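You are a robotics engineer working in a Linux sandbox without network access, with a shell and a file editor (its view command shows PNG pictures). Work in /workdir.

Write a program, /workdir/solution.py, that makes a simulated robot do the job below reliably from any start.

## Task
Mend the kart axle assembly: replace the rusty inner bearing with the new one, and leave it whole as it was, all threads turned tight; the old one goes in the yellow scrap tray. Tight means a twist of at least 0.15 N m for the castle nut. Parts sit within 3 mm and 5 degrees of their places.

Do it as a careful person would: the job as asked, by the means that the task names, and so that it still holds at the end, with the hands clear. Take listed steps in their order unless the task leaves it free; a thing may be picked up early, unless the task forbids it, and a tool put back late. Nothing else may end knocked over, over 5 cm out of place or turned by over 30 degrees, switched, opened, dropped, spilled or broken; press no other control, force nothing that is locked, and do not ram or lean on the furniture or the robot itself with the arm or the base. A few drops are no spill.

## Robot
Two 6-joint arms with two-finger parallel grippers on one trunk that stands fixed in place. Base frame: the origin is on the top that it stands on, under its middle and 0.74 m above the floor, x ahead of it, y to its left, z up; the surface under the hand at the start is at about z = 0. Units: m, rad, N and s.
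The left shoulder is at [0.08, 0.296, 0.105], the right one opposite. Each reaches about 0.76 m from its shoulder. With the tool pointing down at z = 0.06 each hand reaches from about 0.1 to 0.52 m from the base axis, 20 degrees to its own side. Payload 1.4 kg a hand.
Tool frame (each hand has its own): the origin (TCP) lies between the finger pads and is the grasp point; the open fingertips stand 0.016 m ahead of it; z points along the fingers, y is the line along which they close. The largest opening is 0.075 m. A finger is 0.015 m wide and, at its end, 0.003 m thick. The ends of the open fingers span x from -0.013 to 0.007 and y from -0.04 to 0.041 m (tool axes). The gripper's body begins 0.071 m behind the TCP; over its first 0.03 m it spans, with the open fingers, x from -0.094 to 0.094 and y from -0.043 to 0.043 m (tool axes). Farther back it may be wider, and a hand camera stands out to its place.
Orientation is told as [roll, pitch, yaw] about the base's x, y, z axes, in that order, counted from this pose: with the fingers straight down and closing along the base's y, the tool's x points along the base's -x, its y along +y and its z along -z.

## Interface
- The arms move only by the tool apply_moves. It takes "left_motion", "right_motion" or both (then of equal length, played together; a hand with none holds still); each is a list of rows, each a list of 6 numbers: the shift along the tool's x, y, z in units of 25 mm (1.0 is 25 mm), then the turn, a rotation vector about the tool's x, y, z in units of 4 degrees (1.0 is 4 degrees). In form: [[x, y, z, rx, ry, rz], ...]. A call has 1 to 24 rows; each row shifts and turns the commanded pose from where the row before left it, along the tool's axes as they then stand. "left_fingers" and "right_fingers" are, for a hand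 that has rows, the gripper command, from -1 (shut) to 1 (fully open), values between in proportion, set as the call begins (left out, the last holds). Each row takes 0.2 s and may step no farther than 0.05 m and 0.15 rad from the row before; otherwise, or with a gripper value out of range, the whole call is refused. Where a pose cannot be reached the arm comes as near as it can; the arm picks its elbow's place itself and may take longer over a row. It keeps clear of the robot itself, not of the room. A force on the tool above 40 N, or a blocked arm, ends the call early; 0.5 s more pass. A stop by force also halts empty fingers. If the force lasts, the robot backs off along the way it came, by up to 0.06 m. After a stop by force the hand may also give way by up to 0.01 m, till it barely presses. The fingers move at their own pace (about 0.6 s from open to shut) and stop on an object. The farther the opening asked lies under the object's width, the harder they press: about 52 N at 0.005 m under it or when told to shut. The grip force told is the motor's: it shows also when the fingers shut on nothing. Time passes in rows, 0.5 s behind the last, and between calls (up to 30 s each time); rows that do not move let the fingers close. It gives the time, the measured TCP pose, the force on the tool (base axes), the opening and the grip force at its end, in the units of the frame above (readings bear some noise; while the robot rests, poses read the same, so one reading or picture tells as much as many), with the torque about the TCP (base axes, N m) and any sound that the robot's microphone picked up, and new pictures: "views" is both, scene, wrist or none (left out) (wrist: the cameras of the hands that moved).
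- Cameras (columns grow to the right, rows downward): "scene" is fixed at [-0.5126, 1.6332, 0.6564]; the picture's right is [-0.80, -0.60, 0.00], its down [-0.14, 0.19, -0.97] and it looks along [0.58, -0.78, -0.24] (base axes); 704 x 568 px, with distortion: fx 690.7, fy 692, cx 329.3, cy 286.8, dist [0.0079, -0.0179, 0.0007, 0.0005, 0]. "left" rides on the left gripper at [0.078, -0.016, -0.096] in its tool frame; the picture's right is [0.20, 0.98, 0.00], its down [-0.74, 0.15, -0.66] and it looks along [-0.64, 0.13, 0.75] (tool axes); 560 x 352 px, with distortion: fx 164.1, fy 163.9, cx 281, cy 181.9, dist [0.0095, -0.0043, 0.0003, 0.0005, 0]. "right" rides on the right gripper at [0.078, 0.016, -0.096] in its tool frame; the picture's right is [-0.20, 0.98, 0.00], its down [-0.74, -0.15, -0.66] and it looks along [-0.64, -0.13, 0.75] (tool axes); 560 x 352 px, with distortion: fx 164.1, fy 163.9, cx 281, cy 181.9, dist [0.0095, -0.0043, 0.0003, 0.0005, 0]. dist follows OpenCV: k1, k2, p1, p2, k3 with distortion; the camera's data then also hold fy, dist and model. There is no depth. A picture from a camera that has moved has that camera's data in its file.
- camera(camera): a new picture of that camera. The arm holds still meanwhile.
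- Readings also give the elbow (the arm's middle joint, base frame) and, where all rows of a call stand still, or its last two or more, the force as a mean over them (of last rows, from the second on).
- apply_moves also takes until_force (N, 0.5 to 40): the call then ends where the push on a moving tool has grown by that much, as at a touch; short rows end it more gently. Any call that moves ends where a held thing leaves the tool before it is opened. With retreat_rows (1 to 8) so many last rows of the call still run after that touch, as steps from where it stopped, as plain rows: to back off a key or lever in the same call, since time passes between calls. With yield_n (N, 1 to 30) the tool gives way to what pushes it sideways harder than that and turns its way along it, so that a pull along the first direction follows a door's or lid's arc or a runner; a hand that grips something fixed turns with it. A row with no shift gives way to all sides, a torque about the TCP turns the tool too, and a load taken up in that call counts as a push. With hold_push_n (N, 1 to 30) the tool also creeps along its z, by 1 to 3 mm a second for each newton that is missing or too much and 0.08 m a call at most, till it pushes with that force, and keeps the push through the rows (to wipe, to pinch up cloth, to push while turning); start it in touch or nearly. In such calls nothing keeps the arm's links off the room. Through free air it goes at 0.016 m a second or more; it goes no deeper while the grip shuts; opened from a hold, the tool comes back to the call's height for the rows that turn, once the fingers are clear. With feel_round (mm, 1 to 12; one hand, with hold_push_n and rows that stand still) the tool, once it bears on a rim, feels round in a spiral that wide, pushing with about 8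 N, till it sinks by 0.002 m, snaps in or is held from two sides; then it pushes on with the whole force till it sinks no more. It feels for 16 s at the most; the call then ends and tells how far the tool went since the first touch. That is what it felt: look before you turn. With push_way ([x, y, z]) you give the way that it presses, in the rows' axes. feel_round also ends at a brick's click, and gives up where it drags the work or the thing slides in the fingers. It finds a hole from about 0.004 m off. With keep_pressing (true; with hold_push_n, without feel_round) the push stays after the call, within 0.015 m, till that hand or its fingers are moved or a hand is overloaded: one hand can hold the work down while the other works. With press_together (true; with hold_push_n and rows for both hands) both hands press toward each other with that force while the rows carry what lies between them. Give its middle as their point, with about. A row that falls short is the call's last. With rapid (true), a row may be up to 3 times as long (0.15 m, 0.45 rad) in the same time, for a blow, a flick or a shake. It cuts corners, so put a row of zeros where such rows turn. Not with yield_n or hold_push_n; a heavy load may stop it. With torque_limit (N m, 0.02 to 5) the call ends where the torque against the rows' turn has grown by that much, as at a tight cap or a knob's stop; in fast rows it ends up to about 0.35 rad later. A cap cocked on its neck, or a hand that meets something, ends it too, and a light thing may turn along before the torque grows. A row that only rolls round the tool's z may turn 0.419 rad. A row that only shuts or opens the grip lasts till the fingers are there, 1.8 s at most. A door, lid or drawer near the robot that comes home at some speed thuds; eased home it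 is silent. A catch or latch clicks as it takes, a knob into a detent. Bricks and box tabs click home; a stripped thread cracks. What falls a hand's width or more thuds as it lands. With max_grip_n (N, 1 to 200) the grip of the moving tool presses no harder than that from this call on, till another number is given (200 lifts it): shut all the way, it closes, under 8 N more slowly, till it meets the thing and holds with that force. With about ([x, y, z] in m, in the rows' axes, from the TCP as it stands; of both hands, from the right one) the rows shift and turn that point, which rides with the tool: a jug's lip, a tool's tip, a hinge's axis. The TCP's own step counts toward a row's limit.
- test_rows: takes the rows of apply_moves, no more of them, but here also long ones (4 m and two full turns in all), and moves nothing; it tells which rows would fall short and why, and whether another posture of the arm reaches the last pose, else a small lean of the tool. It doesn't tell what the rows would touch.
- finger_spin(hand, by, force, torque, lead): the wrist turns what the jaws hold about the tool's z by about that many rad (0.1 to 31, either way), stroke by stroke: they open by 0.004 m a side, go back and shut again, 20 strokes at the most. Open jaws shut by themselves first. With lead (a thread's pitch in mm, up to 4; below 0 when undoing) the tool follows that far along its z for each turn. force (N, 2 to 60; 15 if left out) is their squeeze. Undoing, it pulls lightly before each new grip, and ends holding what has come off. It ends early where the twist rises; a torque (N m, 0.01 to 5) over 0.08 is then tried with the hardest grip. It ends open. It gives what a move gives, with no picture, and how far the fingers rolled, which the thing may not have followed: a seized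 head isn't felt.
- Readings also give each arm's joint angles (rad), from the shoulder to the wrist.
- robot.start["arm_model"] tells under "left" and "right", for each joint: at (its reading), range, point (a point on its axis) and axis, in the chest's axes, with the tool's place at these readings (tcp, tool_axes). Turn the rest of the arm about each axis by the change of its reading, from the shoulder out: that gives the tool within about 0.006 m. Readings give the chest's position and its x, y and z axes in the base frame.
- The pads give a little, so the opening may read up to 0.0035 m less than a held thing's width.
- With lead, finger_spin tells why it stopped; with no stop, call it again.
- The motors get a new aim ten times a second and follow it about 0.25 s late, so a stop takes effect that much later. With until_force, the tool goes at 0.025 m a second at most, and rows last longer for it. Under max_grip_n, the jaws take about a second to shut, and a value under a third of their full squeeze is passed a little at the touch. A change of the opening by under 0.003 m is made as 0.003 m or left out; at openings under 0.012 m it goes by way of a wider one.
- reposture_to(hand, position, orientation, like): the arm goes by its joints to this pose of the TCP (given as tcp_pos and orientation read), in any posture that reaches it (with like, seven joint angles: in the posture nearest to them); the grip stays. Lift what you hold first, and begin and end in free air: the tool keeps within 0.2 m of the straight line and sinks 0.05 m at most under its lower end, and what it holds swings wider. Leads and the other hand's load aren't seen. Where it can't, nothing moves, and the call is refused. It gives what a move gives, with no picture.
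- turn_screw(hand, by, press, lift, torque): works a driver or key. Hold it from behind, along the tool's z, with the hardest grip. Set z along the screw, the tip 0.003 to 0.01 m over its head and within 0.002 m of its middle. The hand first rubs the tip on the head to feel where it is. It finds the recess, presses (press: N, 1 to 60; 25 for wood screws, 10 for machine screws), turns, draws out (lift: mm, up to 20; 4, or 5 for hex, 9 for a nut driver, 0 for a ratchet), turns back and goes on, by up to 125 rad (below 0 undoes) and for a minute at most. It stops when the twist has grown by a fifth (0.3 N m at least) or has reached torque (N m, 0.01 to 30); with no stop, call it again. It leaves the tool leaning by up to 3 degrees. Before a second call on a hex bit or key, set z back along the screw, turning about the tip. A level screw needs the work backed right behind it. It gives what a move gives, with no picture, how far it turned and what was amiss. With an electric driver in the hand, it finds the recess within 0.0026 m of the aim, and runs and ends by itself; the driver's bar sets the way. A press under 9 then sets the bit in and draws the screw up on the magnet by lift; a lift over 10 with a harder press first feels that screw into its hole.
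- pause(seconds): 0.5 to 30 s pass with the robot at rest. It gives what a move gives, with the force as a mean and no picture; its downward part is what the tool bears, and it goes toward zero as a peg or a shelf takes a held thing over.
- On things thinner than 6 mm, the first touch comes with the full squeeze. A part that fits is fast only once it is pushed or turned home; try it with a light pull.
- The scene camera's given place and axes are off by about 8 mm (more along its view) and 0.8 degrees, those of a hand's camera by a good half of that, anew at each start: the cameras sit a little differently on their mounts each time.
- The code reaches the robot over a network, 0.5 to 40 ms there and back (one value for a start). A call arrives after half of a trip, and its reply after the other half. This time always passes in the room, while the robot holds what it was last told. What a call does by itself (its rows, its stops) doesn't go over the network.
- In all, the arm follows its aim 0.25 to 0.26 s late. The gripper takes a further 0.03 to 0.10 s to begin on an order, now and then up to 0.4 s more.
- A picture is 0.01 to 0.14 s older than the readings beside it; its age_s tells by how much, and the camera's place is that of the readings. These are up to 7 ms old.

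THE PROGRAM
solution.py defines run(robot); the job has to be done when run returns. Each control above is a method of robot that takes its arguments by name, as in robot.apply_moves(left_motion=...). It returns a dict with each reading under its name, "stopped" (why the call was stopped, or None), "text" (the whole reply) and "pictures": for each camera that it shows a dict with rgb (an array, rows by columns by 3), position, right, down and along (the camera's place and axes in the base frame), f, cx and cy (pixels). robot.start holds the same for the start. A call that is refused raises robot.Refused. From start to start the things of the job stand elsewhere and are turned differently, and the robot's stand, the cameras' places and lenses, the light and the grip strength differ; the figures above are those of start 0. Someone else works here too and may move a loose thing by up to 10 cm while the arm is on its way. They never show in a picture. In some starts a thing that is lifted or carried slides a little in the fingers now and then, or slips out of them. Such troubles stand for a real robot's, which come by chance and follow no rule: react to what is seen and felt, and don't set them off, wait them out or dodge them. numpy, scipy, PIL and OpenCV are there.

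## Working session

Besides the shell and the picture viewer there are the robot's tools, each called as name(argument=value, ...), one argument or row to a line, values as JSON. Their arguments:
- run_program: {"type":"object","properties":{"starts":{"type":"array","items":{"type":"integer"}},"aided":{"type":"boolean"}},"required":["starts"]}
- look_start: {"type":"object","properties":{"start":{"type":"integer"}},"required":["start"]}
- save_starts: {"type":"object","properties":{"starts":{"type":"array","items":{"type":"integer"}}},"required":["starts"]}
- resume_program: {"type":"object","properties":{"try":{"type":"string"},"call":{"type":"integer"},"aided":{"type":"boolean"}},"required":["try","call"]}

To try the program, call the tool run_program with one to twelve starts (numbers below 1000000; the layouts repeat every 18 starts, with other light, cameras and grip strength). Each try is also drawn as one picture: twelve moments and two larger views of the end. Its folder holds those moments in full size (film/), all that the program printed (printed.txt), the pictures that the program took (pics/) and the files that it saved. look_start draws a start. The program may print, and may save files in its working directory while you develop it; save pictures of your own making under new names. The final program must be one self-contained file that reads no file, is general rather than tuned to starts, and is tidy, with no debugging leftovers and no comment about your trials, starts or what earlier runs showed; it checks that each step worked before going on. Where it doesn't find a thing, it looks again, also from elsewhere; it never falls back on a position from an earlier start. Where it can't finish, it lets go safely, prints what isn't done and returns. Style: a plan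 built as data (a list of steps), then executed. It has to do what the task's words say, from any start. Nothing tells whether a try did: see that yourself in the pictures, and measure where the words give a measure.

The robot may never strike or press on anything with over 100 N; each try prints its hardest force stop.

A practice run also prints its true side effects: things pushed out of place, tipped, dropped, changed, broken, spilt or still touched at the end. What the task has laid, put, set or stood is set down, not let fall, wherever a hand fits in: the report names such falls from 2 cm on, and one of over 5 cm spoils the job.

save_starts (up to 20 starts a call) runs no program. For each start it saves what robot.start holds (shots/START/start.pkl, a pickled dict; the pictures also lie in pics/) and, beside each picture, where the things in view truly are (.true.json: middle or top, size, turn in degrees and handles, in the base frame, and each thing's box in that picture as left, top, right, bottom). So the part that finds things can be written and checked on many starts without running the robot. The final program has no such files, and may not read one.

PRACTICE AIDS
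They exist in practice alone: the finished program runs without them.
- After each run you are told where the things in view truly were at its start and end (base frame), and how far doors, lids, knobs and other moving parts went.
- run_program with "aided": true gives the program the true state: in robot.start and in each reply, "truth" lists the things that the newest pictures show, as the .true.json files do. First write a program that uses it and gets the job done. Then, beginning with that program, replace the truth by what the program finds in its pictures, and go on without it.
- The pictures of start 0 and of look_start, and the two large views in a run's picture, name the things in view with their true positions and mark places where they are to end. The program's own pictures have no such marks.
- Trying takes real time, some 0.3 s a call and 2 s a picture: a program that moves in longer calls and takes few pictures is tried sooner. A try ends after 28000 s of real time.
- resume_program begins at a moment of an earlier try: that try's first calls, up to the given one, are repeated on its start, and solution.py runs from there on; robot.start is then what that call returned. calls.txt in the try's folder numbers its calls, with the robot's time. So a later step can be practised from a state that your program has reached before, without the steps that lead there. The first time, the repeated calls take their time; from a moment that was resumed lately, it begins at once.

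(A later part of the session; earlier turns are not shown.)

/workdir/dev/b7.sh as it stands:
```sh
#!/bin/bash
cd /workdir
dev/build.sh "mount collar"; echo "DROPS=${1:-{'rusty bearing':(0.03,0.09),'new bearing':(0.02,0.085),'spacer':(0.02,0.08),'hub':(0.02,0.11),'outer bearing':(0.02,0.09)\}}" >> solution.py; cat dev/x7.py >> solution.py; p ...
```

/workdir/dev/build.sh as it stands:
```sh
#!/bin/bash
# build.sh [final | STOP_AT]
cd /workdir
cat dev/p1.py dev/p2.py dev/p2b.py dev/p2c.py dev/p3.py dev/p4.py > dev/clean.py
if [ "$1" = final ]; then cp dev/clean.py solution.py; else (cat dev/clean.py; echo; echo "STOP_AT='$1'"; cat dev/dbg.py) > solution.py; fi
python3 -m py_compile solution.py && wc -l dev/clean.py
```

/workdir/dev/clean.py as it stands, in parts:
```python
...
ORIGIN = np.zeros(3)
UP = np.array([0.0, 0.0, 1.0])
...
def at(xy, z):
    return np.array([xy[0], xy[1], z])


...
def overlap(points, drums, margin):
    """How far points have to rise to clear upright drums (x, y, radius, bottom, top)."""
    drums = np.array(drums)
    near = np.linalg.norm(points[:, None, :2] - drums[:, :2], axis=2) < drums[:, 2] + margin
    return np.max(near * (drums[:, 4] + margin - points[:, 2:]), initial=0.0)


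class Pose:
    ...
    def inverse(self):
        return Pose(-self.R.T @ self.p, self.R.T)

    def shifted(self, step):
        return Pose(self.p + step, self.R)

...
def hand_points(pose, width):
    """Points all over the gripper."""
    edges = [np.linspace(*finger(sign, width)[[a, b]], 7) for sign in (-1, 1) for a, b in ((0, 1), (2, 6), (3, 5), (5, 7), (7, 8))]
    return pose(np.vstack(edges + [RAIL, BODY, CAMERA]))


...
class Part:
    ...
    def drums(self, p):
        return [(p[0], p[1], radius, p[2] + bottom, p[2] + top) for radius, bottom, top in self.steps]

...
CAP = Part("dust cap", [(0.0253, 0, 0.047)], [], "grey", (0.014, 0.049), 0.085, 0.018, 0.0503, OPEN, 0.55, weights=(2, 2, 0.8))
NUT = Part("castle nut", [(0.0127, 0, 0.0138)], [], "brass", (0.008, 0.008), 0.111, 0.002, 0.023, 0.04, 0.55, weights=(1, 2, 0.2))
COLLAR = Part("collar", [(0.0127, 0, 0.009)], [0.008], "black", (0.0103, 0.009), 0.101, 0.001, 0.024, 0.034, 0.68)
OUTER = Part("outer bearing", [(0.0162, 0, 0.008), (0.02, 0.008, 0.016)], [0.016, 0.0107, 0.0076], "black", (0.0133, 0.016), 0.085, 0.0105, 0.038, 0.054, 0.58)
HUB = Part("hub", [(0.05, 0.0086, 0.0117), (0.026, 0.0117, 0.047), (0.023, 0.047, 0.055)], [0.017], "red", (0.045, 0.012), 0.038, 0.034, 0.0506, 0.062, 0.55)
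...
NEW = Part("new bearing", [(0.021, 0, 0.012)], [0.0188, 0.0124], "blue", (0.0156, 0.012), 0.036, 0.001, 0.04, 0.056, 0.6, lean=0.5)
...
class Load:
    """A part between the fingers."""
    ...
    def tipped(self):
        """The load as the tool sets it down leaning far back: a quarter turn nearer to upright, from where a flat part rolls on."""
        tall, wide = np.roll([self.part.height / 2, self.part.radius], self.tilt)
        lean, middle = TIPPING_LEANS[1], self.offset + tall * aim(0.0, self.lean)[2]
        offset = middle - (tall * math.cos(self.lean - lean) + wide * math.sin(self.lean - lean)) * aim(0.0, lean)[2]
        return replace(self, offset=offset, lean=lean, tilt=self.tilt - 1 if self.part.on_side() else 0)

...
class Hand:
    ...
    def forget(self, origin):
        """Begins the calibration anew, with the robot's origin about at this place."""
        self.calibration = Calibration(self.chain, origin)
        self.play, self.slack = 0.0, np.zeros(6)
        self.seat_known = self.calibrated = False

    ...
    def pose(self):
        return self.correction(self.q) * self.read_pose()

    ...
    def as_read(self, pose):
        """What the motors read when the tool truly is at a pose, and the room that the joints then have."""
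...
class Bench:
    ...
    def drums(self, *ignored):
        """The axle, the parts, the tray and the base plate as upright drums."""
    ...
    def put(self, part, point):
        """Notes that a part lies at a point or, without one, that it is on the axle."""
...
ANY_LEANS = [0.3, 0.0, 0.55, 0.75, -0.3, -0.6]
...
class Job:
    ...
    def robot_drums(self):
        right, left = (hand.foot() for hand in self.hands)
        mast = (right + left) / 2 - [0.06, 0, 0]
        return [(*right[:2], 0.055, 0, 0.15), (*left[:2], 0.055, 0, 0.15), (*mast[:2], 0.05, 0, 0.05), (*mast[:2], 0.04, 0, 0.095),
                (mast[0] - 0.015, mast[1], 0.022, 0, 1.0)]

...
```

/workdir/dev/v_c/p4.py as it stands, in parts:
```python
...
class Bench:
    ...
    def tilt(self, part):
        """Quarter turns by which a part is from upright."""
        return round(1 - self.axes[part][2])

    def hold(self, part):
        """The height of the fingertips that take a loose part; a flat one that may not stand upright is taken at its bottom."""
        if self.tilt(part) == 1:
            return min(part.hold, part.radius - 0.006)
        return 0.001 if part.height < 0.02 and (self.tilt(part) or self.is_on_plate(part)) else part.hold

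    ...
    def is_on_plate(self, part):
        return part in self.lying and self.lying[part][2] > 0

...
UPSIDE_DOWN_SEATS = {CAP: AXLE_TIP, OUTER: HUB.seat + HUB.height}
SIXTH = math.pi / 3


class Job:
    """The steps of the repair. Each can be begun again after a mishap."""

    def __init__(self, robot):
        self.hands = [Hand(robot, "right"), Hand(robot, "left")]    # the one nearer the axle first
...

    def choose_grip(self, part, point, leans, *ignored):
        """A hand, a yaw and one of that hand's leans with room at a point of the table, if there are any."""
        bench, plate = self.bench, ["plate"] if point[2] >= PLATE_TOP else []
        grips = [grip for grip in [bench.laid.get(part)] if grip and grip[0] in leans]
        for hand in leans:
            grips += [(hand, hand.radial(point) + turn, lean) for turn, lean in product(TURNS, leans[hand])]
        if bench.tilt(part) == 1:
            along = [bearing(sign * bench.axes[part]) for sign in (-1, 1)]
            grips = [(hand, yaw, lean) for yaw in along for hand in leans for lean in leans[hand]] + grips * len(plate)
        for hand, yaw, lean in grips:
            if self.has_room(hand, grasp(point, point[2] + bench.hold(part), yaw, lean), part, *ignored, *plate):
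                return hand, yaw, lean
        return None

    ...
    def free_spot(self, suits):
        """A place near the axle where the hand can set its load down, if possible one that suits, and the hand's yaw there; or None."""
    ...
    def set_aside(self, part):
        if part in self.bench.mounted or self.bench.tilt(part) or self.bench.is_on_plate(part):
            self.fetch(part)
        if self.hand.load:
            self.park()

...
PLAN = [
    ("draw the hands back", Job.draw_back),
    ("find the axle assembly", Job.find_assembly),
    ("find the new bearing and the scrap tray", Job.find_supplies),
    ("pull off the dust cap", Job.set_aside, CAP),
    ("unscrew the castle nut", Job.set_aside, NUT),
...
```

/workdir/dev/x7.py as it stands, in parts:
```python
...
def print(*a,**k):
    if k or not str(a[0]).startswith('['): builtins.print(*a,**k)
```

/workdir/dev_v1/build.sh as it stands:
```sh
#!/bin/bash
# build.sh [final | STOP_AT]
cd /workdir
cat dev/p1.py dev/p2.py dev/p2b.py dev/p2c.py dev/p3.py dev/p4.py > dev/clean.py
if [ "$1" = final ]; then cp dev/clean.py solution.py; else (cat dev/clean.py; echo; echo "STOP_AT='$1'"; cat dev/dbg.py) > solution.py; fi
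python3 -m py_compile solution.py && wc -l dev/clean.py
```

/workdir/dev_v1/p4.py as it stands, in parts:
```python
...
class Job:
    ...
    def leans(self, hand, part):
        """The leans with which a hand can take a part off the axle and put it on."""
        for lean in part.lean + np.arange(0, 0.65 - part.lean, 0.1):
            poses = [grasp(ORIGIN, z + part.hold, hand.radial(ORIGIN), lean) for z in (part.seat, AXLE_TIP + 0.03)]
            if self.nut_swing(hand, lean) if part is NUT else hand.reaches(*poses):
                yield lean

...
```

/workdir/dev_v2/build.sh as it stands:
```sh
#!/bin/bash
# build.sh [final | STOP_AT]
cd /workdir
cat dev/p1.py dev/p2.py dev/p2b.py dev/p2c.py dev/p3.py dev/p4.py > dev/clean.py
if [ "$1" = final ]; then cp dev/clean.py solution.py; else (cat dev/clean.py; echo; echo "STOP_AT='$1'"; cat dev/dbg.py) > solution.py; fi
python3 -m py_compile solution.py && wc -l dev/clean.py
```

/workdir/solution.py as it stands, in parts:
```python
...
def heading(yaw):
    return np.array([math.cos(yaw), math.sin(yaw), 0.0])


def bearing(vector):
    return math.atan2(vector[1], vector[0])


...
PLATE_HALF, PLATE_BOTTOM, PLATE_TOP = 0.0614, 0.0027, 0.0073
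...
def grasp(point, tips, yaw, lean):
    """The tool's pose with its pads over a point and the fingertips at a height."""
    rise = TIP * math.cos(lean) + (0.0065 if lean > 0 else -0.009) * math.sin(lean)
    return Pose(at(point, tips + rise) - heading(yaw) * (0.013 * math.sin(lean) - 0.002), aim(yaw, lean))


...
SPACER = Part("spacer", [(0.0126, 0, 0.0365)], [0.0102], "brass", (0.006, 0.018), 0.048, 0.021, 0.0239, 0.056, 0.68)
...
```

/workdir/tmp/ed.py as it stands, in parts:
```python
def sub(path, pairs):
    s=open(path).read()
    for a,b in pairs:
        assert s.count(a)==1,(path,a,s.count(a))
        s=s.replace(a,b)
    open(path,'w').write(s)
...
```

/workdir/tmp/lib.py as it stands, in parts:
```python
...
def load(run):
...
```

```bash
cd /workdir; cat tmp/ed.py; sed -n 80,140p dev/dbg.py; grep -n "suits\|lambda spot" dev/p4.py
```

```text
def sub(path, pairs):
    s=open(path).read()
    for a,b in pairs:
        assert s.count(a)==1,(path,a,s.count(a))
        s=s.replace(a,b)
    open(path,'w').write(s)
def between(path,a,b):
    s=open(path).read(); i=s.index(a); j=s.index(b,i) if b else len(s); return s[i:j]
_fst=find_studs
def find_studs(*a):
    r=_fst(*a); note('* studs%.1f'%math.degrees(r)); return r
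_of=Job.offer
def _of2(self,seat,yaw,*a):
    self.travel(self.hand.load.tool(UP*(self.bench.top()+0.018),yaw)); _extra(self,'held'); return _of(self,seat,yaw,*a)
Job.offer=_of2
_attempt=attempt
def attempt(job,robot,action,*arguments):
    _JOB[0]=job; name=' '.join([action.__name__]+[_show(a) for a in arguments]); note('=====',name)
    if STOP_AT and name.startswith(STOP_AT): raise KeyboardInterrupt
    def logged(job,*a):
        try: action(job,*a)
        except Exception as e:
            print(f'[{_T[0]:.0f}s #{_N[0]}] {name}: {e!r}'); note('!!!!',name,repr(e)); raise
    return _attempt(job,robot,logged,*arguments)
_run=run
def run(robot):
    try: _run(robot)
    except KeyboardInterrupt: pass
    except Exception: print(traceback.format_exc()[-1200:])
    finally:
        print(f'end {_T[0]:.0f}s calls {_N[0]} cpu {_time.process_time():.0f}',[ (h.side[0],h.calibrated) for h in _JOB[0].hands])
        pickle.dump(dict(shots=SHOTS,bare=_JOB[0].bench.bare),open('shots.pkl','wb'))
321:    def free_spot(self, suits):
322:        """A place near the axle where the hand can set its load down, if possible one that suits, and the hand's yaw there; or None."""
332:                    and (not choosy or (not overlap(self.reserved, load.part.drums(spot), 0.015) and suits(spot)))
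352:                self.park(lambda spot: self.bench.tilt(part) == 1 or self.choose_grip(part, spot, leans))
354:                self.park(lambda spot: np.linalg.norm(spot - place) > 0.15)
425:    def park(self, suits=lambda spot: True):
430:            place = self.free_spot(lambda spot: True)
434:        place = self.free_spot(suits)
```

```bash
cd /workdir; python3 - <<'E'
exec(open('tmp/ed.py').read())
sub('dev/p4.py',[
("part.radius - 0.006)","part.radius - 0.005)"),
('''    def choose_grip(self, part, point, leans, *ignored):
        """A hand, a yaw and one of that hand's leans with room at a point of the table, if there are any."""
        bench, plate = self.bench, ["plate"] if point[2] >= PLATE_TOP else []
''','''    def choose_grip(self, part, point, leans, *ignored, axis=None):
        """A hand, a yaw and one of that hand's leans with room at a point of the table, if there are any."""
        bench, tips = self.bench, point[2] + self.bench.hold(part)
        plate = ["plate"] if tips >= PLATE_TOP else []
'''),
('''            along = [bearing(sign * bench.axes[part]) for sign in (-1, 1)]
            grips = [(hand, yaw, lean) for yaw in along for hand in leans for lean in leans[hand]] + grips * len(plate)
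''','''            along = [bearing(sign * (bench.axes[part] if axis is None else axis)) for sign in (-1, 1)]
            grips = [(hand, yaw, lean) for yaw in along for hand in leans for lean in leans[hand]] + grips * bench.is_on_plate(part)
'''),
("grasp(point, point[2] + bench.hold(part), yaw, lean), part, *ignored, *plate)","grasp(point, tips, yaw, lean), part, *ignored, *plate)"),
("and suits(spot)))","and suits(spot, yaw)))"),
("self.park(lambda spot: self.bench.tilt(part) == 1 or self.choose_grip(part, spot, leans))","self.park(lambda spot, yaw: self.choose_grip(part, spot, leans, axis=heading(yaw)))"),
("self.park(lambda spot: np.linalg.norm(spot - place) > 0.15)","self.park(lambda spot, yaw: np.linalg.norm(spot - place) > 0.15)"),
("def park(self, suits=lambda spot: True):","def park(self, suits=anywhere):"),
("self.free_spot(lambda spot: True)","self.free_spot(anywhere)"),
('''SIXTH = math.pi / 3

''','''SIXTH = math.pi / 3


def anywhere(spot, yaw):
    return True

'''),
])
E
grep -n "def is_on_plate" -A2 dev/p4.py
cat > dev/x9.py <<'E'

# the spacer is fitted several times, and dropped on the way each time
def _again(job,part):
    _pending.clear()
    job.set_aside(part)
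    _pending.update(DROPS)
_i=[s[0] for s in PLAN].index("fit the spacer")
PLAN[_i+1:]=[("off",_again,SPACER),("on",Job.mount,SPACER)]*2
_att3=attempt
def attempt(job,robot,action,*arguments):
    r=_att3(job,robot,action,*arguments)
    if action is Job.mount and arguments[0] is SPACER and SPACER not in job.bench.mounted: raise KeyboardInterrupt
    return r
E
dev/b7.sh "{'spacer':(0.04,0.1)}"; cat dev/x9.py >> solution.py; python3 -m py_compile solution.py
```

```text
53:    def is_on_plate(self, part):
54-        return part in self.lying and self.lying[part][2] > 0
55-
1777 dev/clean.py
DROPS={'spacer':(0.04,0.1)}
```

run_program(
  starts=[125,129,126,124,7,2,9,13],
  aided=true,
)

```text
start 125: the program ran to its end; ended at 527 s after 402 calls; force stops 0; side effects: none; picture: runs/048_start125/film.png
truly, at the start (base frame, m): new bearing middle [0.417, -0.163, 0.006], turned -120.0 degrees; kart hub middle [0.315, 0.08, 0.066], turned -90.0 degrees; dust cap middle [0.315, 0.08, 0.11], turned -90.0 degrees; yellow scrap tray top [0.42, 0.3, 0.004], turned -90.0 degrees; yellow scrap tray middle [0.42, 0.3, 0.014], turned -90.0 degrees; carton leaflet middle [0.54, -0.421, 0.133], turned 0.0 degrees; kart axle leaflet middle [0.635, 0.062, 0.133], turned -84.0 degrees; motor leaflet middle [0.64, 0.541, 0.133], turned 180.0 degrees; label feeder middle [0.23, -0.604, 0.038], turned 0.0 degrees; new spark plug middle [0.338, 0.715, 0.049], turned 180.0 degrees; reed block middle [0.272, 0.715, 0.027], turned 180.0 degrees
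truly, at the end (base frame, m): new bearing middle [0.315, 0.08, 0.042], turned -109.0 degrees; bearing spacer tube middle [0.517, 0.057, 0.012], turned -109.0 degrees; kart hub middle [0.193, -0.057, 0.028], turned -119.0 degrees; flanged outer bearing middle [0.295, -0.039, 0.008], turned -104.0 degrees; axle collar middle [0.213, 0.021, 0.005], turned -111.0 degrees; castle nut middle [0.316, 0.201, 0.008], turned 8.0 degrees; dust cap middle [0.194, 0.082, 0.025], turned -109.0 degrees; rusty inner bearing middle [0.428, 0.302, 0.01], turned -47.0 degrees; yellow scrap tray top [0.423, 0.302, 0.004], turned -90.0 degrees; yellow scrap tray middle [0.423, 0.302, 0.014], turned -90.0 degrees; kart axle leaflet middle [0.635, 0.062, 0.133], turned -84.0 degrees; carton leaflet middle [0.54, -0.421, 0.133], turned 0.0 degrees; label feeder middle [0.23, -0.604, 0.038], turned 0.0 degrees
^^^^^^^^^^^^^
  File "solution.py", line 1871, in logged
    try: action(job,*a)
         ~~~~~~^^^^^^^^
  File "solution.py", line 1667, in mount
    self.fetch(part)
    ~~~~~~~~~~^^^^^^
  File "solution.py", line 1632, in fetch
    take(part, tipping if self.bench.tilt(part) else leans or self.axle_leans(part))
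    ~~~~^^^^^^^^^^^^^^^^^^^^^^^^^^^^^^^^^^^^^^^^^^^^^^^^^^^^^^^^^^^^^^^^^^^^^^^^^^^^
  File "solution.py", line 1828, in g
    try: r=f(*a,**k)
           ~^^^^^^^^
  File "solution.py", line 1309, in pick_up
    if self.lift(part, leans):
       ~~~~~~~~~^^^^^^^^^^^^^
  File "solution.py", line 1828, in g
    try: r=f(*a,**k)
           ~^^^^^^^^
  File "solution.py", line 1331, in lift
    grip = self.choose_grip(part, point, leans)
  File "solution.py", line 1828, in g
    try: r=f(*a,**k)
           ~^^^^^^^^
  File "solution.py", line 1278, in choose_grip
    grips = [(hand, yaw, lean) for yaw in along for hand in leans for lean in leans[hand]] + grips * bench.is_on_plate(part)
                                                                                             ~~~~~~^~~~~~~~~~~~~~~~~~~~~~~~~
TypeError: can't multiply sequence by non-int of type 'numpy.bool'

end 527s calls 391 cpu 24 [('l', True), ('r', False)]

start 129: the program ran to its end; ended at 736 s after 577 calls; force stops 0; side effects: none; picture: runs/048_start129/film.png
truly, at the start (base frame, m): new bearing middle [0.105, 0.057, 0.006], turned 74.0 degrees; kart hub middle [0.165, -0.07, 0.066], turned -90.0 degrees; dust cap middle [0.165, -0.07, 0.11], turned -90.0 degrees; yellow scrap tray top [0.27, 0.15, 0.004], turned -90.0 degrees; motor leaflet middle [0.49, 0.391, 0.133], turned 180.0 degrees; yellow scrap tray middle [0.27, 0.15, 0.014], turned -90.0 degrees; carton leaflet middle [0.39, -0.571, 0.133], turned 0.0 degrees; kart axle leaflet middle [0.512, -0.008, 0.133], turned -108.0 degrees; new spark plug middle [0.188, 0.565, 0.049], turned 180.0 degrees; reed block middle [0.122, 0.565, 0.027], turned 180.0 degrees; parts block middle [0.11, 0.565,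 0.013], turned 180.0 degrees; filter dish middle [0.2, 0.665, 0.006], turned 180.0 degrees
truly, at the end (base frame, m): new bearing middle [0.165, -0.07, 0.042], turned -12.0 degrees; bearing spacer tube middle [0.279, -0.18, 0.012], turned 172.0 degrees; kart hub middle [0.265, -0.253, 0.028], turned -143.0 degrees; flanged outer bearing middle [0.184, 0.05, 0.008], turned -120.0 degrees; axle collar middle [0.284, -0.011, 0.005], turned -69.0 degrees; castle nut middle [0.242, -0.181, 0.008], turned 155.0 degrees; dust cap middle [0.33, -0.174, 0.025], turned -118.0 degrees; rusty inner bearing middle [0.272, 0.155, 0.01], turned -92.0 degrees; yellow scrap tray top [0.27, 0.15, 0.004], turned -90.0 degrees; yellow scrap tray middle [0.27, 0.15, 0.014], turned -90.0 degrees; kart axle leaflet middle [0.511, -0.005, 0.133], turned -108.0 degrees; motor leaflet middle [0.49, 0.391, 0.133], turned 180.0 degrees; new spark plug middle [0.188, 0.565, 0.049], turned 180.0 degrees; reed block middle [0.122, 0.565, 0.027], turned 180.0 degrees; parts block middle [0.11, 0.565, 0.013], turned 180.0 degrees
^^^^^^^^^^^^^
  File "solution.py", line 1871, in logged
    try: action(job,*a)
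         ~~~~~~^^^^^^^^
  File "solution.py", line 1667, in mount
    self.fetch(part)
    ~~~~~~~~~~^^^^^^
  File "solution.py", line 1632, in fetch
    take(part, tipping if self.bench.tilt(part) else leans or self.axle_leans(part))
    ~~~~^^^^^^^^^^^^^^^^^^^^^^^^^^^^^^^^^^^^^^^^^^^^^^^^^^^^^^^^^^^^^^^^^^^^^^^^^^^^
  File "solution.py", line 1828, in g
    try: r=f(*a,**k)
           ~^^^^^^^^
  File "solution.py", line 1309, in pick_up
    if self.lift(part, leans):
       ~~~~~~~~~^^^^^^^^^^^^^
  File "solution.py", line 1828, in g
    try: r=f(*a,**k)
           ~^^^^^^^^
  File "solution.py", line 1331, in lift
    grip = self.choose_grip(part, point, leans)
  File "solution.py", line 1828, in g
    try: r=f(*a,**k)
           ~^^^^^^^^
  File "solution.py", line 1278, in choose_grip
    grips = [(hand, yaw, lean) for yaw in along for hand in leans for lean in leans[hand]] + grips * bench.is_on_plate(part)
                                                                                             ~~~~~~^~~~~~~~~~~~~~~~~~~~~~~~~
TypeError: can't multiply sequence by non-int of type 'numpy.bool'

end 736s calls 557 cpu 45 [('r', True), ('l', False)]

start 126: the program ran to its end; ended at 525 s after 392 calls; force stops 0; side effects: none; picture: runs/048_start126/film.png
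truly, at the start (base frame, m): new bearing middle [0.183, -0.222, 0.006], turned 43.0 degrees; kart hub middle [0.265, -0.12, 0.066], turned -90.0 degrees; dust cap middle [0.265, -0.12, 0.11], turned -90.0 degrees; yellow scrap tray top [0.37, 0.1, 0.004], turned -90.0 degrees; yellow scrap tray middle [0.37, 0.1, 0.014], turned -90.0 degrees; kart axle leaflet middle [0.545, -0.096, 0.133], turned -87.0 degrees; motor leaflet middle [0.59, 0.341, 0.133], turned 180.0 degrees; new spark plug middle [0.288, 0.515, 0.049], turned 180.0 degrees; carton leaflet middle [0.49, -0.621, 0.133], turned 0.0 degrees; reed block middle [0.222, 0.515, 0.027], turned 180.0 degrees; parts block middle [0.21, 0.515, 0.013], turned 180.0 degrees; small carburetor middle [0.135, 0.515, 0.064], turned 180.0 degrees; filter dish middle [0.3, 0.615, 0.006], turned 180.0 degrees; finned cylinder middle [0.703, 0.526, 0.026], turned -174.0 degrees; pleated filter middle [0.21, 0.615, 0.014], turned 180.0 degrees
truly, at the end (base frame, m): new bearing middle [0.265, -0.12, 0.042], turned -17.0 degrees; bearing spacer tube middle [0.265, 0.036, 0.012], turned 171.0 degrees; kart hub middle [0.384, -0.262, 0.028], turned -127.0 degrees; flanged outer bearing middle [0.384, -0.163, 0.008], turned -110.0 degrees; axle collar middle [0.204, -0.021, 0.005], turned -68.0 degrees; castle nut middle [0.143, -0.099, 0.008], turned -139.0 degrees; dust cap middle [0.284, -0.242, 0.025], turned -118.0 degrees; rusty inner bearing middle [0.374, 0.104, 0.01], turned -80.0 degrees; yellow scrap tray top [0.37, 0.1, 0.004], turned -90.0 degrees; yellow scrap tray middle [0.37, 0.1, 0.014], turned -90.0 degrees; kart axle leaflet middle [0.545, -0.096, 0.133], turned -87.0 degrees; new spark plug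 middle [0.288, 0.515, 0.049], turned 180.0 degrees; reed block middle [0.222, 0.515, 0.027], turned 180.0 degrees; small carburetor middle [0.135, 0.515, 0.064], turned 180.0 degrees; parts block middle [0.21, 0.515, 0.013], turned 180.0 degrees; motor leaflet middle [0.59, 0.341, 0.133], turned 180.0 degrees
^^^^^^^^^^^^^
  File "solution.py", line 1871, in logged
    try: action(job,*a)
         ~~~~~~^^^^^^^^
  File "solution.py", line 1667, in mount
    self.fetch(part)
    ~~~~~~~~~~^^^^^^
  File "solution.py", line 1632, in fetch
    take(part, tipping if self.bench.tilt(part) else leans or self.axle_leans(part))
    ~~~~^^^^^^^^^^^^^^^^^^^^^^^^^^^^^^^^^^^^^^^^^^^^^^^^^^^^^^^^^^^^^^^^^^^^^^^^^^^^
  File "solution.py", line 1828, in g
    try: r=f(*a,**k)
           ~^^^^^^^^
  File "solution.py", line 1309, in pick_up
    if self.lift(part, leans):
       ~~~~~~~~~^^^^^^^^^^^^^
  File "solution.py", line 1828, in g
    try: r=f(*a,**k)
           ~^^^^^^^^
  File "solution.py", line 1331, in lift
    grip = self.choose_grip(part, point, leans)
  File "solution.py", line 1828, in g
    try: r=f(*a,**k)
           ~^^^^^^^^
  File "solution.py", line 1278, in choose_grip
    grips = [(hand, yaw, lean) for yaw in along for hand in leans for lean in leans[hand]] + grips * bench.is_on_plate(part)
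                                                                                             ~~~~~~^~~~~~~~~~~~~~~~~~~~~~~~~
TypeError: can't multiply sequence by non-int of type 'numpy.bool'

end 524s calls 381 cpu 27 [('r', True), ('l', False)]

start 124: the program ran to its end; ended at 564 s after 406 calls; force stops 0; side effects: none; picture: runs/048_start124/film.png
truly, at the start (base frame, m): new bearing middle [0.085, -0.146, 0.006], turned 140.0 degrees; kart hub middle [0.215, -0.12, 0.066], turned -90.0 degrees; dust cap middle [0.215, -0.12, 0.11], turned -90.0 degrees; yellow scrap tray top [0.32, 0.1, 0.004], turned -90.0 degrees; yellow scrap tray middle [0.32, 0.1, 0.014], turned -90.0 degrees; motor leaflet middle [0.54, 0.341, 0.133], turned 180.0 degrees; kart axle leaflet middle [0.532, -0.031, 0.133], turned -78.0 degrees; new spark plug middle [0.238, 0.515, 0.049], turned 180.0 degrees; carton leaflet middle [0.44, -0.621, 0.133], turned 0.0 degrees; reed block middle [0.172, 0.515, 0.027], turned 180.0 degrees; parts block middle [0.16, 0.515, 0.013], turned 180.0 degrees; finned cylinder middle [0.653, 0.526, 0.026], turned -174.0 degrees; small carburetor middle [0.085, 0.515, 0.064], turned 180.0 degrees; filter dish middle [0.25, 0.615, 0.006], turned 180.0 degrees
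truly, at the end (base frame, m): new bearing middle [0.215, -0.12, 0.042], turned 175.0 degrees; bearing spacer tube middle [0.251, -0.133, 0.02], turned -24.0 degrees; kart hub middle [0.175, 0.06, 0.028], turned -63.0 degrees; flanged outer bearing middle [0.133, -0.021, 0.008], turned -62.0 degrees; axle collar middle [0.316, -0.203, 0.005], turned -119.0 degrees; castle nut middle [0.094, -0.08, 0.008], turned -128.0 degrees; dust cap middle [0.254, -0.242, 0.025], turned -123.0 degrees; rusty inner bearing middle [0.324, 0.103, 0.01], turned -82.0 degrees; yellow scrap tray middle [0.32, 0.1, 0.014], turned -90.0 degrees; kart axle leaflet middle [0.532, -0.031, 0.133], turned -78.0 degrees; new spark plug middle [0.238, 0.515, 0.049], turned 180.0 degrees; motor leaflet middle [0.54, 0.341, 0.133], turned 180.0 degrees; reed block middle [0.172, 0.515, 0.027], turned 180.0 degrees; parts block middle [0.16, 0.515, 0.013], turned 180.0 degrees; small carburetor middle [0.085, 0.515, 0.064], turned 180.0 degrees
^^^^^^^^^^^^^
  File "solution.py", line 1871, in logged
    try: action(job,*a)
         ~~~~~~^^^^^^^^
  File "solution.py", line 1667, in mount
    self.fetch(part)
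    ~~~~~~~~~~^^^^^^
  File "solution.py", line 1632, in fetch
    take(part, tipping if self.bench.tilt(part) else leans or self.axle_leans(part))
    ~~~~^^^^^^^^^^^^^^^^^^^^^^^^^^^^^^^^^^^^^^^^^^^^^^^^^^^^^^^^^^^^^^^^^^^^^^^^^^^^
  File "solution.py", line 1828, in g
    try: r=f(*a,**k)
           ~^^^^^^^^
  File "solution.py", line 1309, in pick_up
    if self.lift(part, leans):
       ~~~~~~~~~^^^^^^^^^^^^^
  File "solution.py", line 1828, in g
    try: r=f(*a,**k)
           ~^^^^^^^^
  File "solution.py", line 1331, in lift
    grip = self.choose_grip(part, point, leans)
  File "solution.py", line 1828, in g
    try: r=f(*a,**k)
           ~^^^^^^^^
  File "solution.py", line 1278, in choose_grip
    grips = [(hand, yaw, lean) for yaw in along for hand in leans for lean in leans[hand]] + grips * bench.is_on_plate(part)
                                                                                             ~~~~~~^~~~~~~~~~~~~~~~~~~~~~~~~
TypeError: can't multiply sequence by non-int of type 'numpy.bool'

end 564s calls 390 cpu 30 [('r', True), ('l', True)]

start 7: the program ran to its end; ended at 605 s after 502 calls; force stops 0; side effects: none; picture: runs/048_start7/film.png
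truly, at the start (base frame, m): new bearing middle [0.435, -0.226, 0.006], turned -22.0 degrees; kart hub middle [0.315, -0.12, 0.066], turned -90.0 degrees; dust cap middle [0.315, -0.12, 0.11], turned -90.0 degrees; yellow scrap tray top [0.42, 0.1, 0.004], turned -90.0 degrees; yellow scrap tray middle [0.42, 0.1, 0.014], turned -90.0 degrees; motor leaflet middle [0.64, 0.341, 0.133], turned 180.0 degrees; kart axle leaflet middle [0.588, -0.008, 0.133], turned -89.0 degrees; new spark plug middle [0.338, 0.515, 0.049], turned 180.0 degrees; reed block middle [0.272, 0.515, 0.027], turned 180.0 degrees; parts block middle [0.26, 0.515, 0.013], turned 180.0 degrees; carton leaflet middle [0.54, -0.621, 0.133], turned 0.0 degrees; small carburetor middle [0.185, 0.515, 0.064], turned 180.0 degrees; filter dish middle [0.35, 0.615, 0.006], turned 180.0 degrees
truly, at the end (base frame, m): new bearing middle [0.315, -0.12, 0.042], turned 17.0 degrees; bearing spacer tube middle [0.287, -0.216, 0.012], turned -175.0 degrees; kart hub middle [0.214, 0.038, 0.028], turned -60.0 degrees; flanged outer bearing middle [0.294, -0.003, 0.008], turned -74.0 degrees; axle collar middle [0.213, -0.063, 0.005], turned -68.0 degrees; castle nut middle [0.313, -0.243, 0.008], turned -137.0 degrees; dust cap middle [0.193, -0.122, 0.025], turned -73.0 degrees; rusty inner bearing middle [0.424, 0.103, 0.01], turned -77.0 degrees; yellow scrap tray top [0.42, 0.1, 0.004], turned -90.0 degrees; yellow scrap tray middle [0.42, 0.1, 0.014], turned -90.0 degrees; kart axle leaflet middle [0.588, -0.008, 0.133], turned -89.0 degrees; small carburetor middle [0.185, 0.515, 0.064], turned 180.0 degrees; new spark plug middle [0.338, 0.515, 0.049], turned 180.0 degrees; reed block middle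 [0.272, 0.515, 0.027], turned 180.0 degrees; parts block middle [0.26, 0.515, 0.013], turned 180.0 degrees
^^^^^^^^^^^^^
  File "solution.py", line 1871, in logged
    try: action(job,*a)
         ~~~~~~^^^^^^^^
  File "solution.py", line 1667, in mount
    self.fetch(part)
    ~~~~~~~~~~^^^^^^
  File "solution.py", line 1632, in fetch
    take(part, tipping if self.bench.tilt(part) else leans or self.axle_leans(part))
    ~~~~^^^^^^^^^^^^^^^^^^^^^^^^^^^^^^^^^^^^^^^^^^^^^^^^^^^^^^^^^^^^^^^^^^^^^^^^^^^^
  File "solution.py", line 1828, in g
    try: r=f(*a,**k)
           ~^^^^^^^^
  File "solution.py", line 1309, in pick_up
    if self.lift(part, leans):
       ~~~~~~~~~^^^^^^^^^^^^^
  File "solution.py", line 1828, in g
    try: r=f(*a,**k)
           ~^^^^^^^^
  File "solution.py", line 1331, in lift
    grip = self.choose_grip(part, point, leans)
  File "solution.py", line 1828, in g
    try: r=f(*a,**k)
           ~^^^^^^^^
  File "solution.py", line 1278, in choose_grip
    grips = [(hand, yaw, lean) for yaw in along for hand in leans for lean in leans[hand]] + grips * bench.is_on_plate(part)
                                                                                             ~~~~~~^~~~~~~~~~~~~~~~~~~~~~~~~
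TypeError: can't multiply sequence by non-int of type 'numpy.bool'

end 605s calls 489 cpu 31 [('r', True), ('l', False)]

start 2: the program ran to its end; ended at 580 s after 438 calls; force stops 0; side effects: none; picture: runs/048_start2/film.png
truly, at the start (base frame, m): new bearing middle [0.43, -0.232, 0.006], turned 141.0 degrees; kart hub middle [0.315, 0.03, 0.066], turned -90.0 degrees; dust cap middle [0.315, 0.03, 0.11], turned -90.0 degrees; yellow scrap tray top [0.42, 0.25, 0.004], turned -90.0 degrees; yellow scrap tray middle [0.42, 0.25, 0.014], turned -90.0 degrees; carton leaflet middle [0.54, -0.471, 0.133], turned 0.0 degrees; motor leaflet middle [0.64, 0.491, 0.133], turned 180.0 degrees; kart axle leaflet middle [0.62, 0.001, 0.133], turned -97.0 degrees; new spark plug middle [0.338, 0.665, 0.049], turned 180.0 degrees; reed block middle [0.272, 0.665, 0.027], turned 180.0 degrees; label feeder middle [0.23, -0.654, 0.038], turned 0.0 degrees; parts block middle [0.26, 0.665, 0.013], turned 180.0 degrees; small returns carton left top flap middle [0.43, -0.695, 0.01], turned to 0.0 degrees (shut 90.0, open 0.0); small returns carton front top flap middle [0.465, -0.691, 0.004], turned to 0.0 degrees (shut 90.0, open 0.0); small carburetor middle [0.185, 0.665, 0.064], turned 180.0 degrees
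truly, at the end (base frame, m): new bearing middle [0.315, 0.03, 0.042], turned -176.0 degrees; bearing spacer tube middle [0.43, 0.075, 0.012], turned -103.0 degrees; kart hub middle [0.314, -0.109, 0.028], turned -103.0 degrees; flanged outer bearing middle [0.316, 0.151, 0.008], turned -74.0 degrees; axle collar middle [0.216, -0.03, 0.005], turned -110.0 degrees; castle nut middle [0.255, 0.131, 0.008], turned -11.0 degrees; dust cap middle [0.195, 0.031, 0.025], turned -108.0 degrees; rusty inner bearing middle [0.424, 0.25, 0.01], turned -53.0 degrees; yellow scrap tray top [0.42, 0.25, 0.004], turned -90.0 degrees; yellow scrap tray middle [0.42, 0.25, 0.014], turned -90.0 degrees; kart axle leaflet middle [0.62, 0.001, 0.133], turned -97.0 degrees; carton leaflet middle [0.54, -0.471, 0.133], turned 0.0 degrees
truly, parts that move: small returns carton left top flap turns from 90 (shut) to 0 (open) degrees: 0 at the start, 0 to 0 on the way, 0 at the end; small returns carton front top flap turns from 90 (shut) to 0 (open) degrees: 0 at the start, 0 to 0 on the way, 0 at the end
^^^^^^^^^^^^^
  File "solution.py", line 1871, in logged
    try: action(job,*a)
         ~~~~~~^^^^^^^^
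  File "solution.py", line 1667, in mount
    self.fetch(part)
    ~~~~~~~~~~^^^^^^
  File "solution.py", line 1632, in fetch
    take(part, tipping if self.bench.tilt(part) else leans or self.axle_leans(part))
    ~~~~^^^^^^^^^^^^^^^^^^^^^^^^^^^^^^^^^^^^^^^^^^^^^^^^^^^^^^^^^^^^^^^^^^^^^^^^^^^^
  File "solution.py", line 1828, in g
    try: r=f(*a,**k)
           ~^^^^^^^^
  File "solution.py", line 1309, in pick_up
    if self.lift(part, leans):
       ~~~~~~~~~^^^^^^^^^^^^^
  File "solution.py", line 1828, in g
    try: r=f(*a,**k)
           ~^^^^^^^^
  File "solution.py", line 1331, in lift
    grip = self.choose_grip(part, point, leans)
  File "solution.py", line 1828, in g
    try: r=f(*a,**k)
           ~^^^^^^^^
  File "solution.py", line 1278, in choose_grip
    grips = [(hand, yaw, lean) for yaw in along for hand in leans for lean in leans[hand]] + grips * bench.is_on_plate(part)
                                                                                             ~~~~~~^~~~~~~~~~~~~~~~~~~~~~~~~
TypeError: can't multiply sequence by non-int of type 'numpy.bool'

end 580s calls 428 cpu 30 [('l', True), ('r', True)]

start 9: the program ran to its end; ended at 502 s after 377 calls; force stops 0; side effects: none; picture: runs/048_start9/film.png
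truly, at the start (base frame, m): new bearing middle [0.111, 0.151, 0.006], turned -5.0 degrees; kart hub middle [0.215, 0.03, 0.066], turned -90.0 degrees; dust cap middle [0.215, 0.03, 0.11], turned -90.0 degrees; yellow scrap tray top [0.32, 0.25, 0.004], turned -90.0 degrees; yellow scrap tray middle [0.32, 0.25, 0.014], turned -90.0 degrees; carton leaflet middle [0.44, -0.471, 0.133], turned 0.0 degrees; kart axle leaflet middle [0.535, 0.087, 0.133], turned -103.0 degrees; motor leaflet middle [0.54, 0.491, 0.133], turned 180.0 degrees; new spark plug middle [0.238, 0.665, 0.049], turned 180.0 degrees; reed block middle [0.172, 0.665, 0.027], turned 180.0 degrees
truly, at the end (base frame, m): new bearing middle [0.215, 0.03, 0.042], turned -44.0 degrees; bearing spacer tube middle [0.124, 0.062, 0.012], turned 177.0 degrees; kart hub middle [0.275, -0.111, 0.028], turned -92.0 degrees; flanged outer bearing middle [0.134, -0.069, 0.008], turned -108.0 degrees; axle collar middle [0.112, 0.094, 0.005], turned -109.0 degrees; castle nut middle [0.216, 0.152, 0.008], turned -17.0 degrees; dust cap middle [0.335, 0.03, 0.025], turned -74.0 degrees; rusty inner bearing middle [0.319, 0.252, 0.01], turned -39.0 degrees; yellow scrap tray top [0.32, 0.251, 0.004], turned -90.0 degrees; yellow scrap tray middle [0.32, 0.251, 0.014], turned -90.0 degrees; carton leaflet middle [0.44, -0.471, 0.133], turned 0.0 degrees; kart axle leaflet middle [0.535, 0.087, 0.133], turned -103.0 degrees
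^^^^^^^^^^^^^
  File "solution.py", line 1871, in logged
    try: action(job,*a)
         ~~~~~~^^^^^^^^
  File "solution.py", line 1667, in mount
    self.fetch(part)
    ~~~~~~~~~~^^^^^^
  File "solution.py", line 1632, in fetch
    take(part, tipping if self.bench.tilt(part) else leans or self.axle_leans(part))
    ~~~~^^^^^^^^^^^^^^^^^^^^^^^^^^^^^^^^^^^^^^^^^^^^^^^^^^^^^^^^^^^^^^^^^^^^^^^^^^^^
  File "solution.py", line 1828, in g
    try: r=f(*a,**k)
           ~^^^^^^^^
  File "solution.py", line 1309, in pick_up
    if self.lift(part, leans):
       ~~~~~~~~~^^^^^^^^^^^^^
  File "solution.py", line 1828, in g
    try: r=f(*a,**k)
           ~^^^^^^^^
  File "solution.py", line 1331, in lift
    grip = self.choose_grip(part, point, leans)
  File "solution.py", line 1828, in g
    try: r=f(*a,**k)
           ~^^^^^^^^
  File "solution.py", line 1278, in choose_grip
    grips = [(hand, yaw, lean) for yaw in along for hand in leans for lean in leans[hand]] + grips * bench.is_on_plate(part)
                                                                                             ~~~~~~^~~~~~~~~~~~~~~~~~~~~~~~~
TypeError: can't multiply sequence by non-int of type 'numpy.bool'

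end 502s calls 366 cpu 25 [('l', True), ('r', False)]

start 13: the program ran to its end; ended at 518 s after 382 calls; force stops 0; side effects: none; picture: runs/048_start13/film.png
truly, at the start (base frame, m): new bearing middle [0.379, -0.145, 0.006], turned -20.0 degrees; kart hub middle [0.265, -0.02, 0.066], turned -90.0 degrees; dust cap middle [0.265, -0.02, 0.11], turned -90.0 degrees; yellow scrap tray top [0.37, 0.2, 0.004], turned -90.0 degrees; yellow scrap tray middle [0.37, 0.2, 0.014], turned -90.0 degrees; motor leaflet middle [0.59, 0.441, 0.133], turned 180.0 degrees; carton leaflet middle [0.49, -0.521, 0.133], turned 0.0 degrees; kart axle leaflet middle [0.605, 0.093, 0.133], turned -102.0 degrees; new spark plug middle [0.288, 0.615, 0.049], turned 180.0 degrees; reed block middle [0.222, 0.615, 0.027], turned 180.0 degrees; parts block middle [0.21, 0.615, 0.013], turned 180.0 degrees; small carburetor middle [0.135, 0.615, 0.064], turned 180.0 degrees; filter dish middle [0.3, 0.715, 0.006], turned 180.0 degrees
truly, at the end (base frame, m): new bearing middle [0.265, -0.02, 0.042], turned 8.0 degrees; bearing spacer tube middle [0.129, -0.116, 0.012], turned -36.0 degrees; kart hub middle [0.203, 0.118, 0.028], turned -73.0 degrees; flanged outer bearing middle [0.383, -0.044, 0.008], turned -105.0 degrees; axle collar middle [0.265, -0.143, 0.005], turned -107.0 degrees; castle nut middle [0.204, -0.123, 0.008], turned -160.0 degrees; dust cap middle [0.143, -0.022, 0.025], turned -71.0 degrees; rusty inner bearing middle [0.374, 0.206, 0.01], turned -86.0 degrees; yellow scrap tray top [0.37, 0.2, 0.004], turned -90.0 degrees; yellow scrap tray middle [0.37, 0.2, 0.014], turned -90.0 degrees; new spark plug middle [0.288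, 0.615, 0.049], turned 180.0 degrees; reed block middle [0.222, 0.615, 0.027], turned 180.0 degrees; motor leaflet middle [0.59, 0.441, 0.133], turned 180.0 degrees; small carburetor middle [0.135, 0.615, 0.064], turned 180.0 degrees; parts block middle [0.21, 0.615, 0.013], turned 180.0 degrees
^^^^^^^^^^^^^
  File "solution.py", line 1871, in logged
    try: action(job,*a)
         ~~~~~~^^^^^^^^
  File "solution.py", line 1667, in mount
    self.fetch(part)
    ~~~~~~~~~~^^^^^^
  File "solution.py", line 1632, in fetch
    take(part, tipping if self.bench.tilt(part) else leans or self.axle_leans(part))
    ~~~~^^^^^^^^^^^^^^^^^^^^^^^^^^^^^^^^^^^^^^^^^^^^^^^^^^^^^^^^^^^^^^^^^^^^^^^^^^^^
  File "solution.py", line 1828, in g
    try: r=f(*a,**k)
           ~^^^^^^^^
  File "solution.py", line 1309, in pick_up
    if self.lift(part, leans):
       ~~~~~~~~~^^^^^^^^^^^^^
  File "solution.py", line 1828, in g
    try: r=f(*a,**k)
           ~^^^^^^^^
  File "solution.py", line 1331, in lift
    grip = self.choose_grip(part, point, leans)
  File "solution.py", line 1828, in g
    try: r=f(*a,**k)
           ~^^^^^^^^
  File "solution.py", line 1278, in choose_grip
    grips = [(hand, yaw, lean) for yaw in along for hand in leans for lean in leans[hand]] + grips * bench.is_on_plate(part)
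                                                                                             ~~~~~~^~~~~~~~~~~~~~~~~~~~~~~~~
TypeError: can't multiply sequence by non-int of type 'numpy.bool'

end 518s calls 371 cpu 29 [('r', True), ('l', False)]
```

```bash
cd /workdir; python3 - <<'E'
exec(open('tmp/ed.py').read())
sub('dev/p4.py',[
("""            grips = [(hand, yaw, lean) for yaw in along for hand in leans for lean in leans[hand]] + grips * bench.is_on_plate(part)
""","""            askew = grips if bench.is_on_plate(part) else []
            grips = [(hand, yaw, lean) for yaw in along for hand in leans for lean in leans[hand]] + askew
"""),
])
E
dev/build.sh final >/dev/null; cp dev/final_c.py solution.py; grep -n "\] \* \|) \* (" dev/clean.py | grep -v "np\.\|0\.[0-9]* \*" | cut -c1-170; ls shots | head -3
cat > tmp/off1.py <<'E'
import sys,pickle,time; sys.path.insert(0,'dev')
from clean import *
class R:
    start=pickle.load(open('shots/3/start.pkl','rb'))
    def test_rows(self,**a): return {'text':''}
def mk(hub,main):
    j=Job(R()); 
    for h in j.hands: h.forget(-at(hub,0))
    j.hands.sort(key=lambda h:h.side!=main); j.hand=j.hands[0]; b=j.bench
    b.mounted=[NEW]; b.bare[:]=3; b.tray=np.array([[.05,.165,0],[.16,.165,0],[.16,.275,0],[.05,.275,0]])
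    return j,b
j,b=mk((.165,-.07),'right')
for p,xy in ((CAP,(.12,0)),(NUT,(.02,.12)),(COLLAR,(.12,.06)),(HUB,(.1,-.18))): b.put(p,at(xy,0))
b.put(SPACER,at((.059,-.082),0)); b.axes[SPACER]=heading(.5)
g=j.choose_grip(SPACER,b.lying[SPACER],{h:[0.6] for h in j.hands}); print(g and (g[0].side,g[1:]))
j,b=mk((.315,.08),'left')
for p,xy in ((CAP,(-.12,0)),(NUT,(0,.12)),(COLLAR,(-.1,-.06)),(HUB,(-.12,-.14)),(OUTER,(-.02,-.12))): b.put(p,at(xy,0))
b.axes[SPACER]=heading(.5); pose=grasp(ORIGIN,0.0076,0,0.3)
j.hand.load=Load(SPACER,pose.inverse()(ORIGIN)*[1,0,1],0,0.3,tilt=1)
t=time.time(); leans={j.hands[1]:[0.6]}
print(j.free_spot(lambda spot,yaw:j.choose_grip(SPACER,spot,leans,axis=heading(yaw))),time.time()-t)
for h in j.hands:
    j.hand=h; pose=grasp(ORIGIN,0.0076,0,0.6); h.load=Load(SPACER,pose.inverse()(ORIGIN)*[1,0,1],0,0.6,tilt=1).tipped(); t=time.time()
    print(h.side,j.free_spot(anywhere),time.time()-t); h.load=None
E
python3 tmp/off1.py
```

```text
230:        return pixels, along[..., ::-1] * [1, -1]
236:        line = pixels[:, None] + normals[:, None] * steps[:, None]
237:        along = normals[:, None, ::-1] * [1, -1]
335:            tangents += [sign * unit(corners[b] - corners[a])] * count
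346:        tangents += [-along] * 24
347:    colours = [TO_WOOD] * len(points)
383:        angles[1:4] += x[self.SAG] * (lever - [0.25, 0.25, 0.0]) / 0.25
384:        angles[0] += x[self.PLAY] * play
396:        pose = mapping * shot["tool"] * self.seat(shot["seat"], x)
449:        pose = given.shifted(given.R[:, 2] * depth)
542:                points.append(heading(angle) * radius + z[:, None] * UP)
906:        self.play_rows([[0.0] * 6], opening=opening, max_grip_n=200)
937:        view.pose = self.correction(self.q) * view.shot["tool"] * self.calibration.seat(self.given_seat)
1011:        slope = PLATE_TOP / (radius + beyond) * (beyond < radius - 0.003)
1047:        hint, covers = self.lying.get(part), self.drums(part, *["tray", "plate"] * (part is OLD))
1048:        found = find_part(view, part, covers, self.heaps, hint, [Pose()] + part.on_side() * (part in self.fallen), self.ground)
1297:            poses = [load.tool(spot, yaw)] + [grasp(spot, 0.005, yaw, TIPPING_LEANS[0])] * (choosy and load.tilt > 0)
0
1
10
None
(array([ 0.04, -0.12,  0.  ]), -0.556146031151056) 0.7232794761657715
left (array([-0.06,  0.16,  0.  ]), 1.2015010684138208) 3.319417953491211
right (array([ 0.02, -0.16,  0.  ]), -0.8252590577764474) 3.727327585220337
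```

```bash
cd /workdir; cat >> tmp/off1.py <<'E'
j,b=mk((.165,-.07),'right')
for p,xy in ((CAP,(.12,0)),(NUT,(.02,.12)),(COLLAR,(.12,.06)),(HUB,(.1,-.18))): b.put(p,at(xy,0))
b.put(SPACER,at((.059,-.082),0)); b.axes[SPACER]=heading(.5)
for h in j.hands:
  for yaw in (.5,.5-math.pi):
    for lean in [0.6]+ANY_LEANS:
        pose=grasp(b.lying[SPACER],b.hold(SPACER),yaw,lean)
        print(h.side,round(yaw,2),lean,'drums',round(overlap(hand_points(pose,SPACER.gap),b.drums(SPACER,'plate'),0.006),3),'robot',round(overlap(hand_points(pose,SPACER.gap),j.robot_drums(),0.006),3),round(h.as_read(pose)[1],2),round(h.as_read(pose.shifted(UP*.06))[1],2))
E
python3 tmp/off1.py | tail -28
```

```text
right 0.5 0.6 drums -0.0 robot 0.081 0.36 0.58
right 0.5 0.3 drums -0.0 robot 0.0 0.62 0.61
right 0.5 0.0 drums -0.0 robot 0.0 0.63 0.39
right 0.5 0.55 drums -0.0 robot 0.073 0.41 0.62
right 0.5 0.75 drums 0.0 robot 0.105 0.24 0.46
right 0.5 -0.3 drums 0.009 robot 0.0 0.36 0.14
right 0.5 -0.6 drums 0.027 robot 0.0 0.1 -0.1
right -2.64 0.6 drums 0.023 robot 0.0 -0.93 -0.93
right -2.64 0.3 drums -0.0 robot 0.0 -0.87 -0.87
right -2.64 0.0 drums -0.0 robot 0.0 -0.79 -0.79
right -2.64 0.55 drums 0.017 robot 0.0 -0.92 -0.92
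right -2.64 0.75 drums 0.041 robot 0.0 -0.96 -0.96
right -2.64 -0.3 drums -0.0 robot 0.0 -0.69 -0.69
right -2.64 -0.6 drums -0.0 robot 0.0 -0.57 -0.57
left 0.5 0.6 drums -0.0 robot 0.081 -0.15 -1.0
left 0.5 0.3 drums -0.0 robot 0.0 0.11 -1.0
left 0.5 0.0 drums -0.0 robot 0.0 0.24 -0.04
left 0.5 0.55 drums -0.0 robot 0.073 -0.09 -1.0
left 0.5 0.75 drums 0.0 robot 0.105 -1.0 -1.0
left 0.5 -0.3 drums 0.009 robot 0.0 0.29 0.04
left 0.5 -0.6 drums 0.027 robot 0.0 0.28 0.06
left -2.64 0.6 drums 0.023 robot 0.0 0.27 0.01
left -2.64 0.3 drums -0.0 robot 0.0 0.25 -0.04
left -2.64 0.0 drums -0.0 robot 0.0 0.17 -1.0
left -2.64 0.55 drums 0.017 robot 0.0 0.28 0.01
left -2.64 0.75 drums 0.041 robot 0.0 0.26 0.0
left -2.64 -0.3 drums -0.0 robot 0.0 -0.04 -1.0
left -2.64 -0.6 drums -0.0 robot 0.0 -1.0 -1.0
```

```bash
cd /workdir; dev/b7.sh "{'spacer':(0.04,0.1)}"; cat dev/x9.py >> solution.py; python3 -m py_compile solution.py
```

```text
1778 dev/clean.py
DROPS={'spacer':(0.04,0.1)}
```

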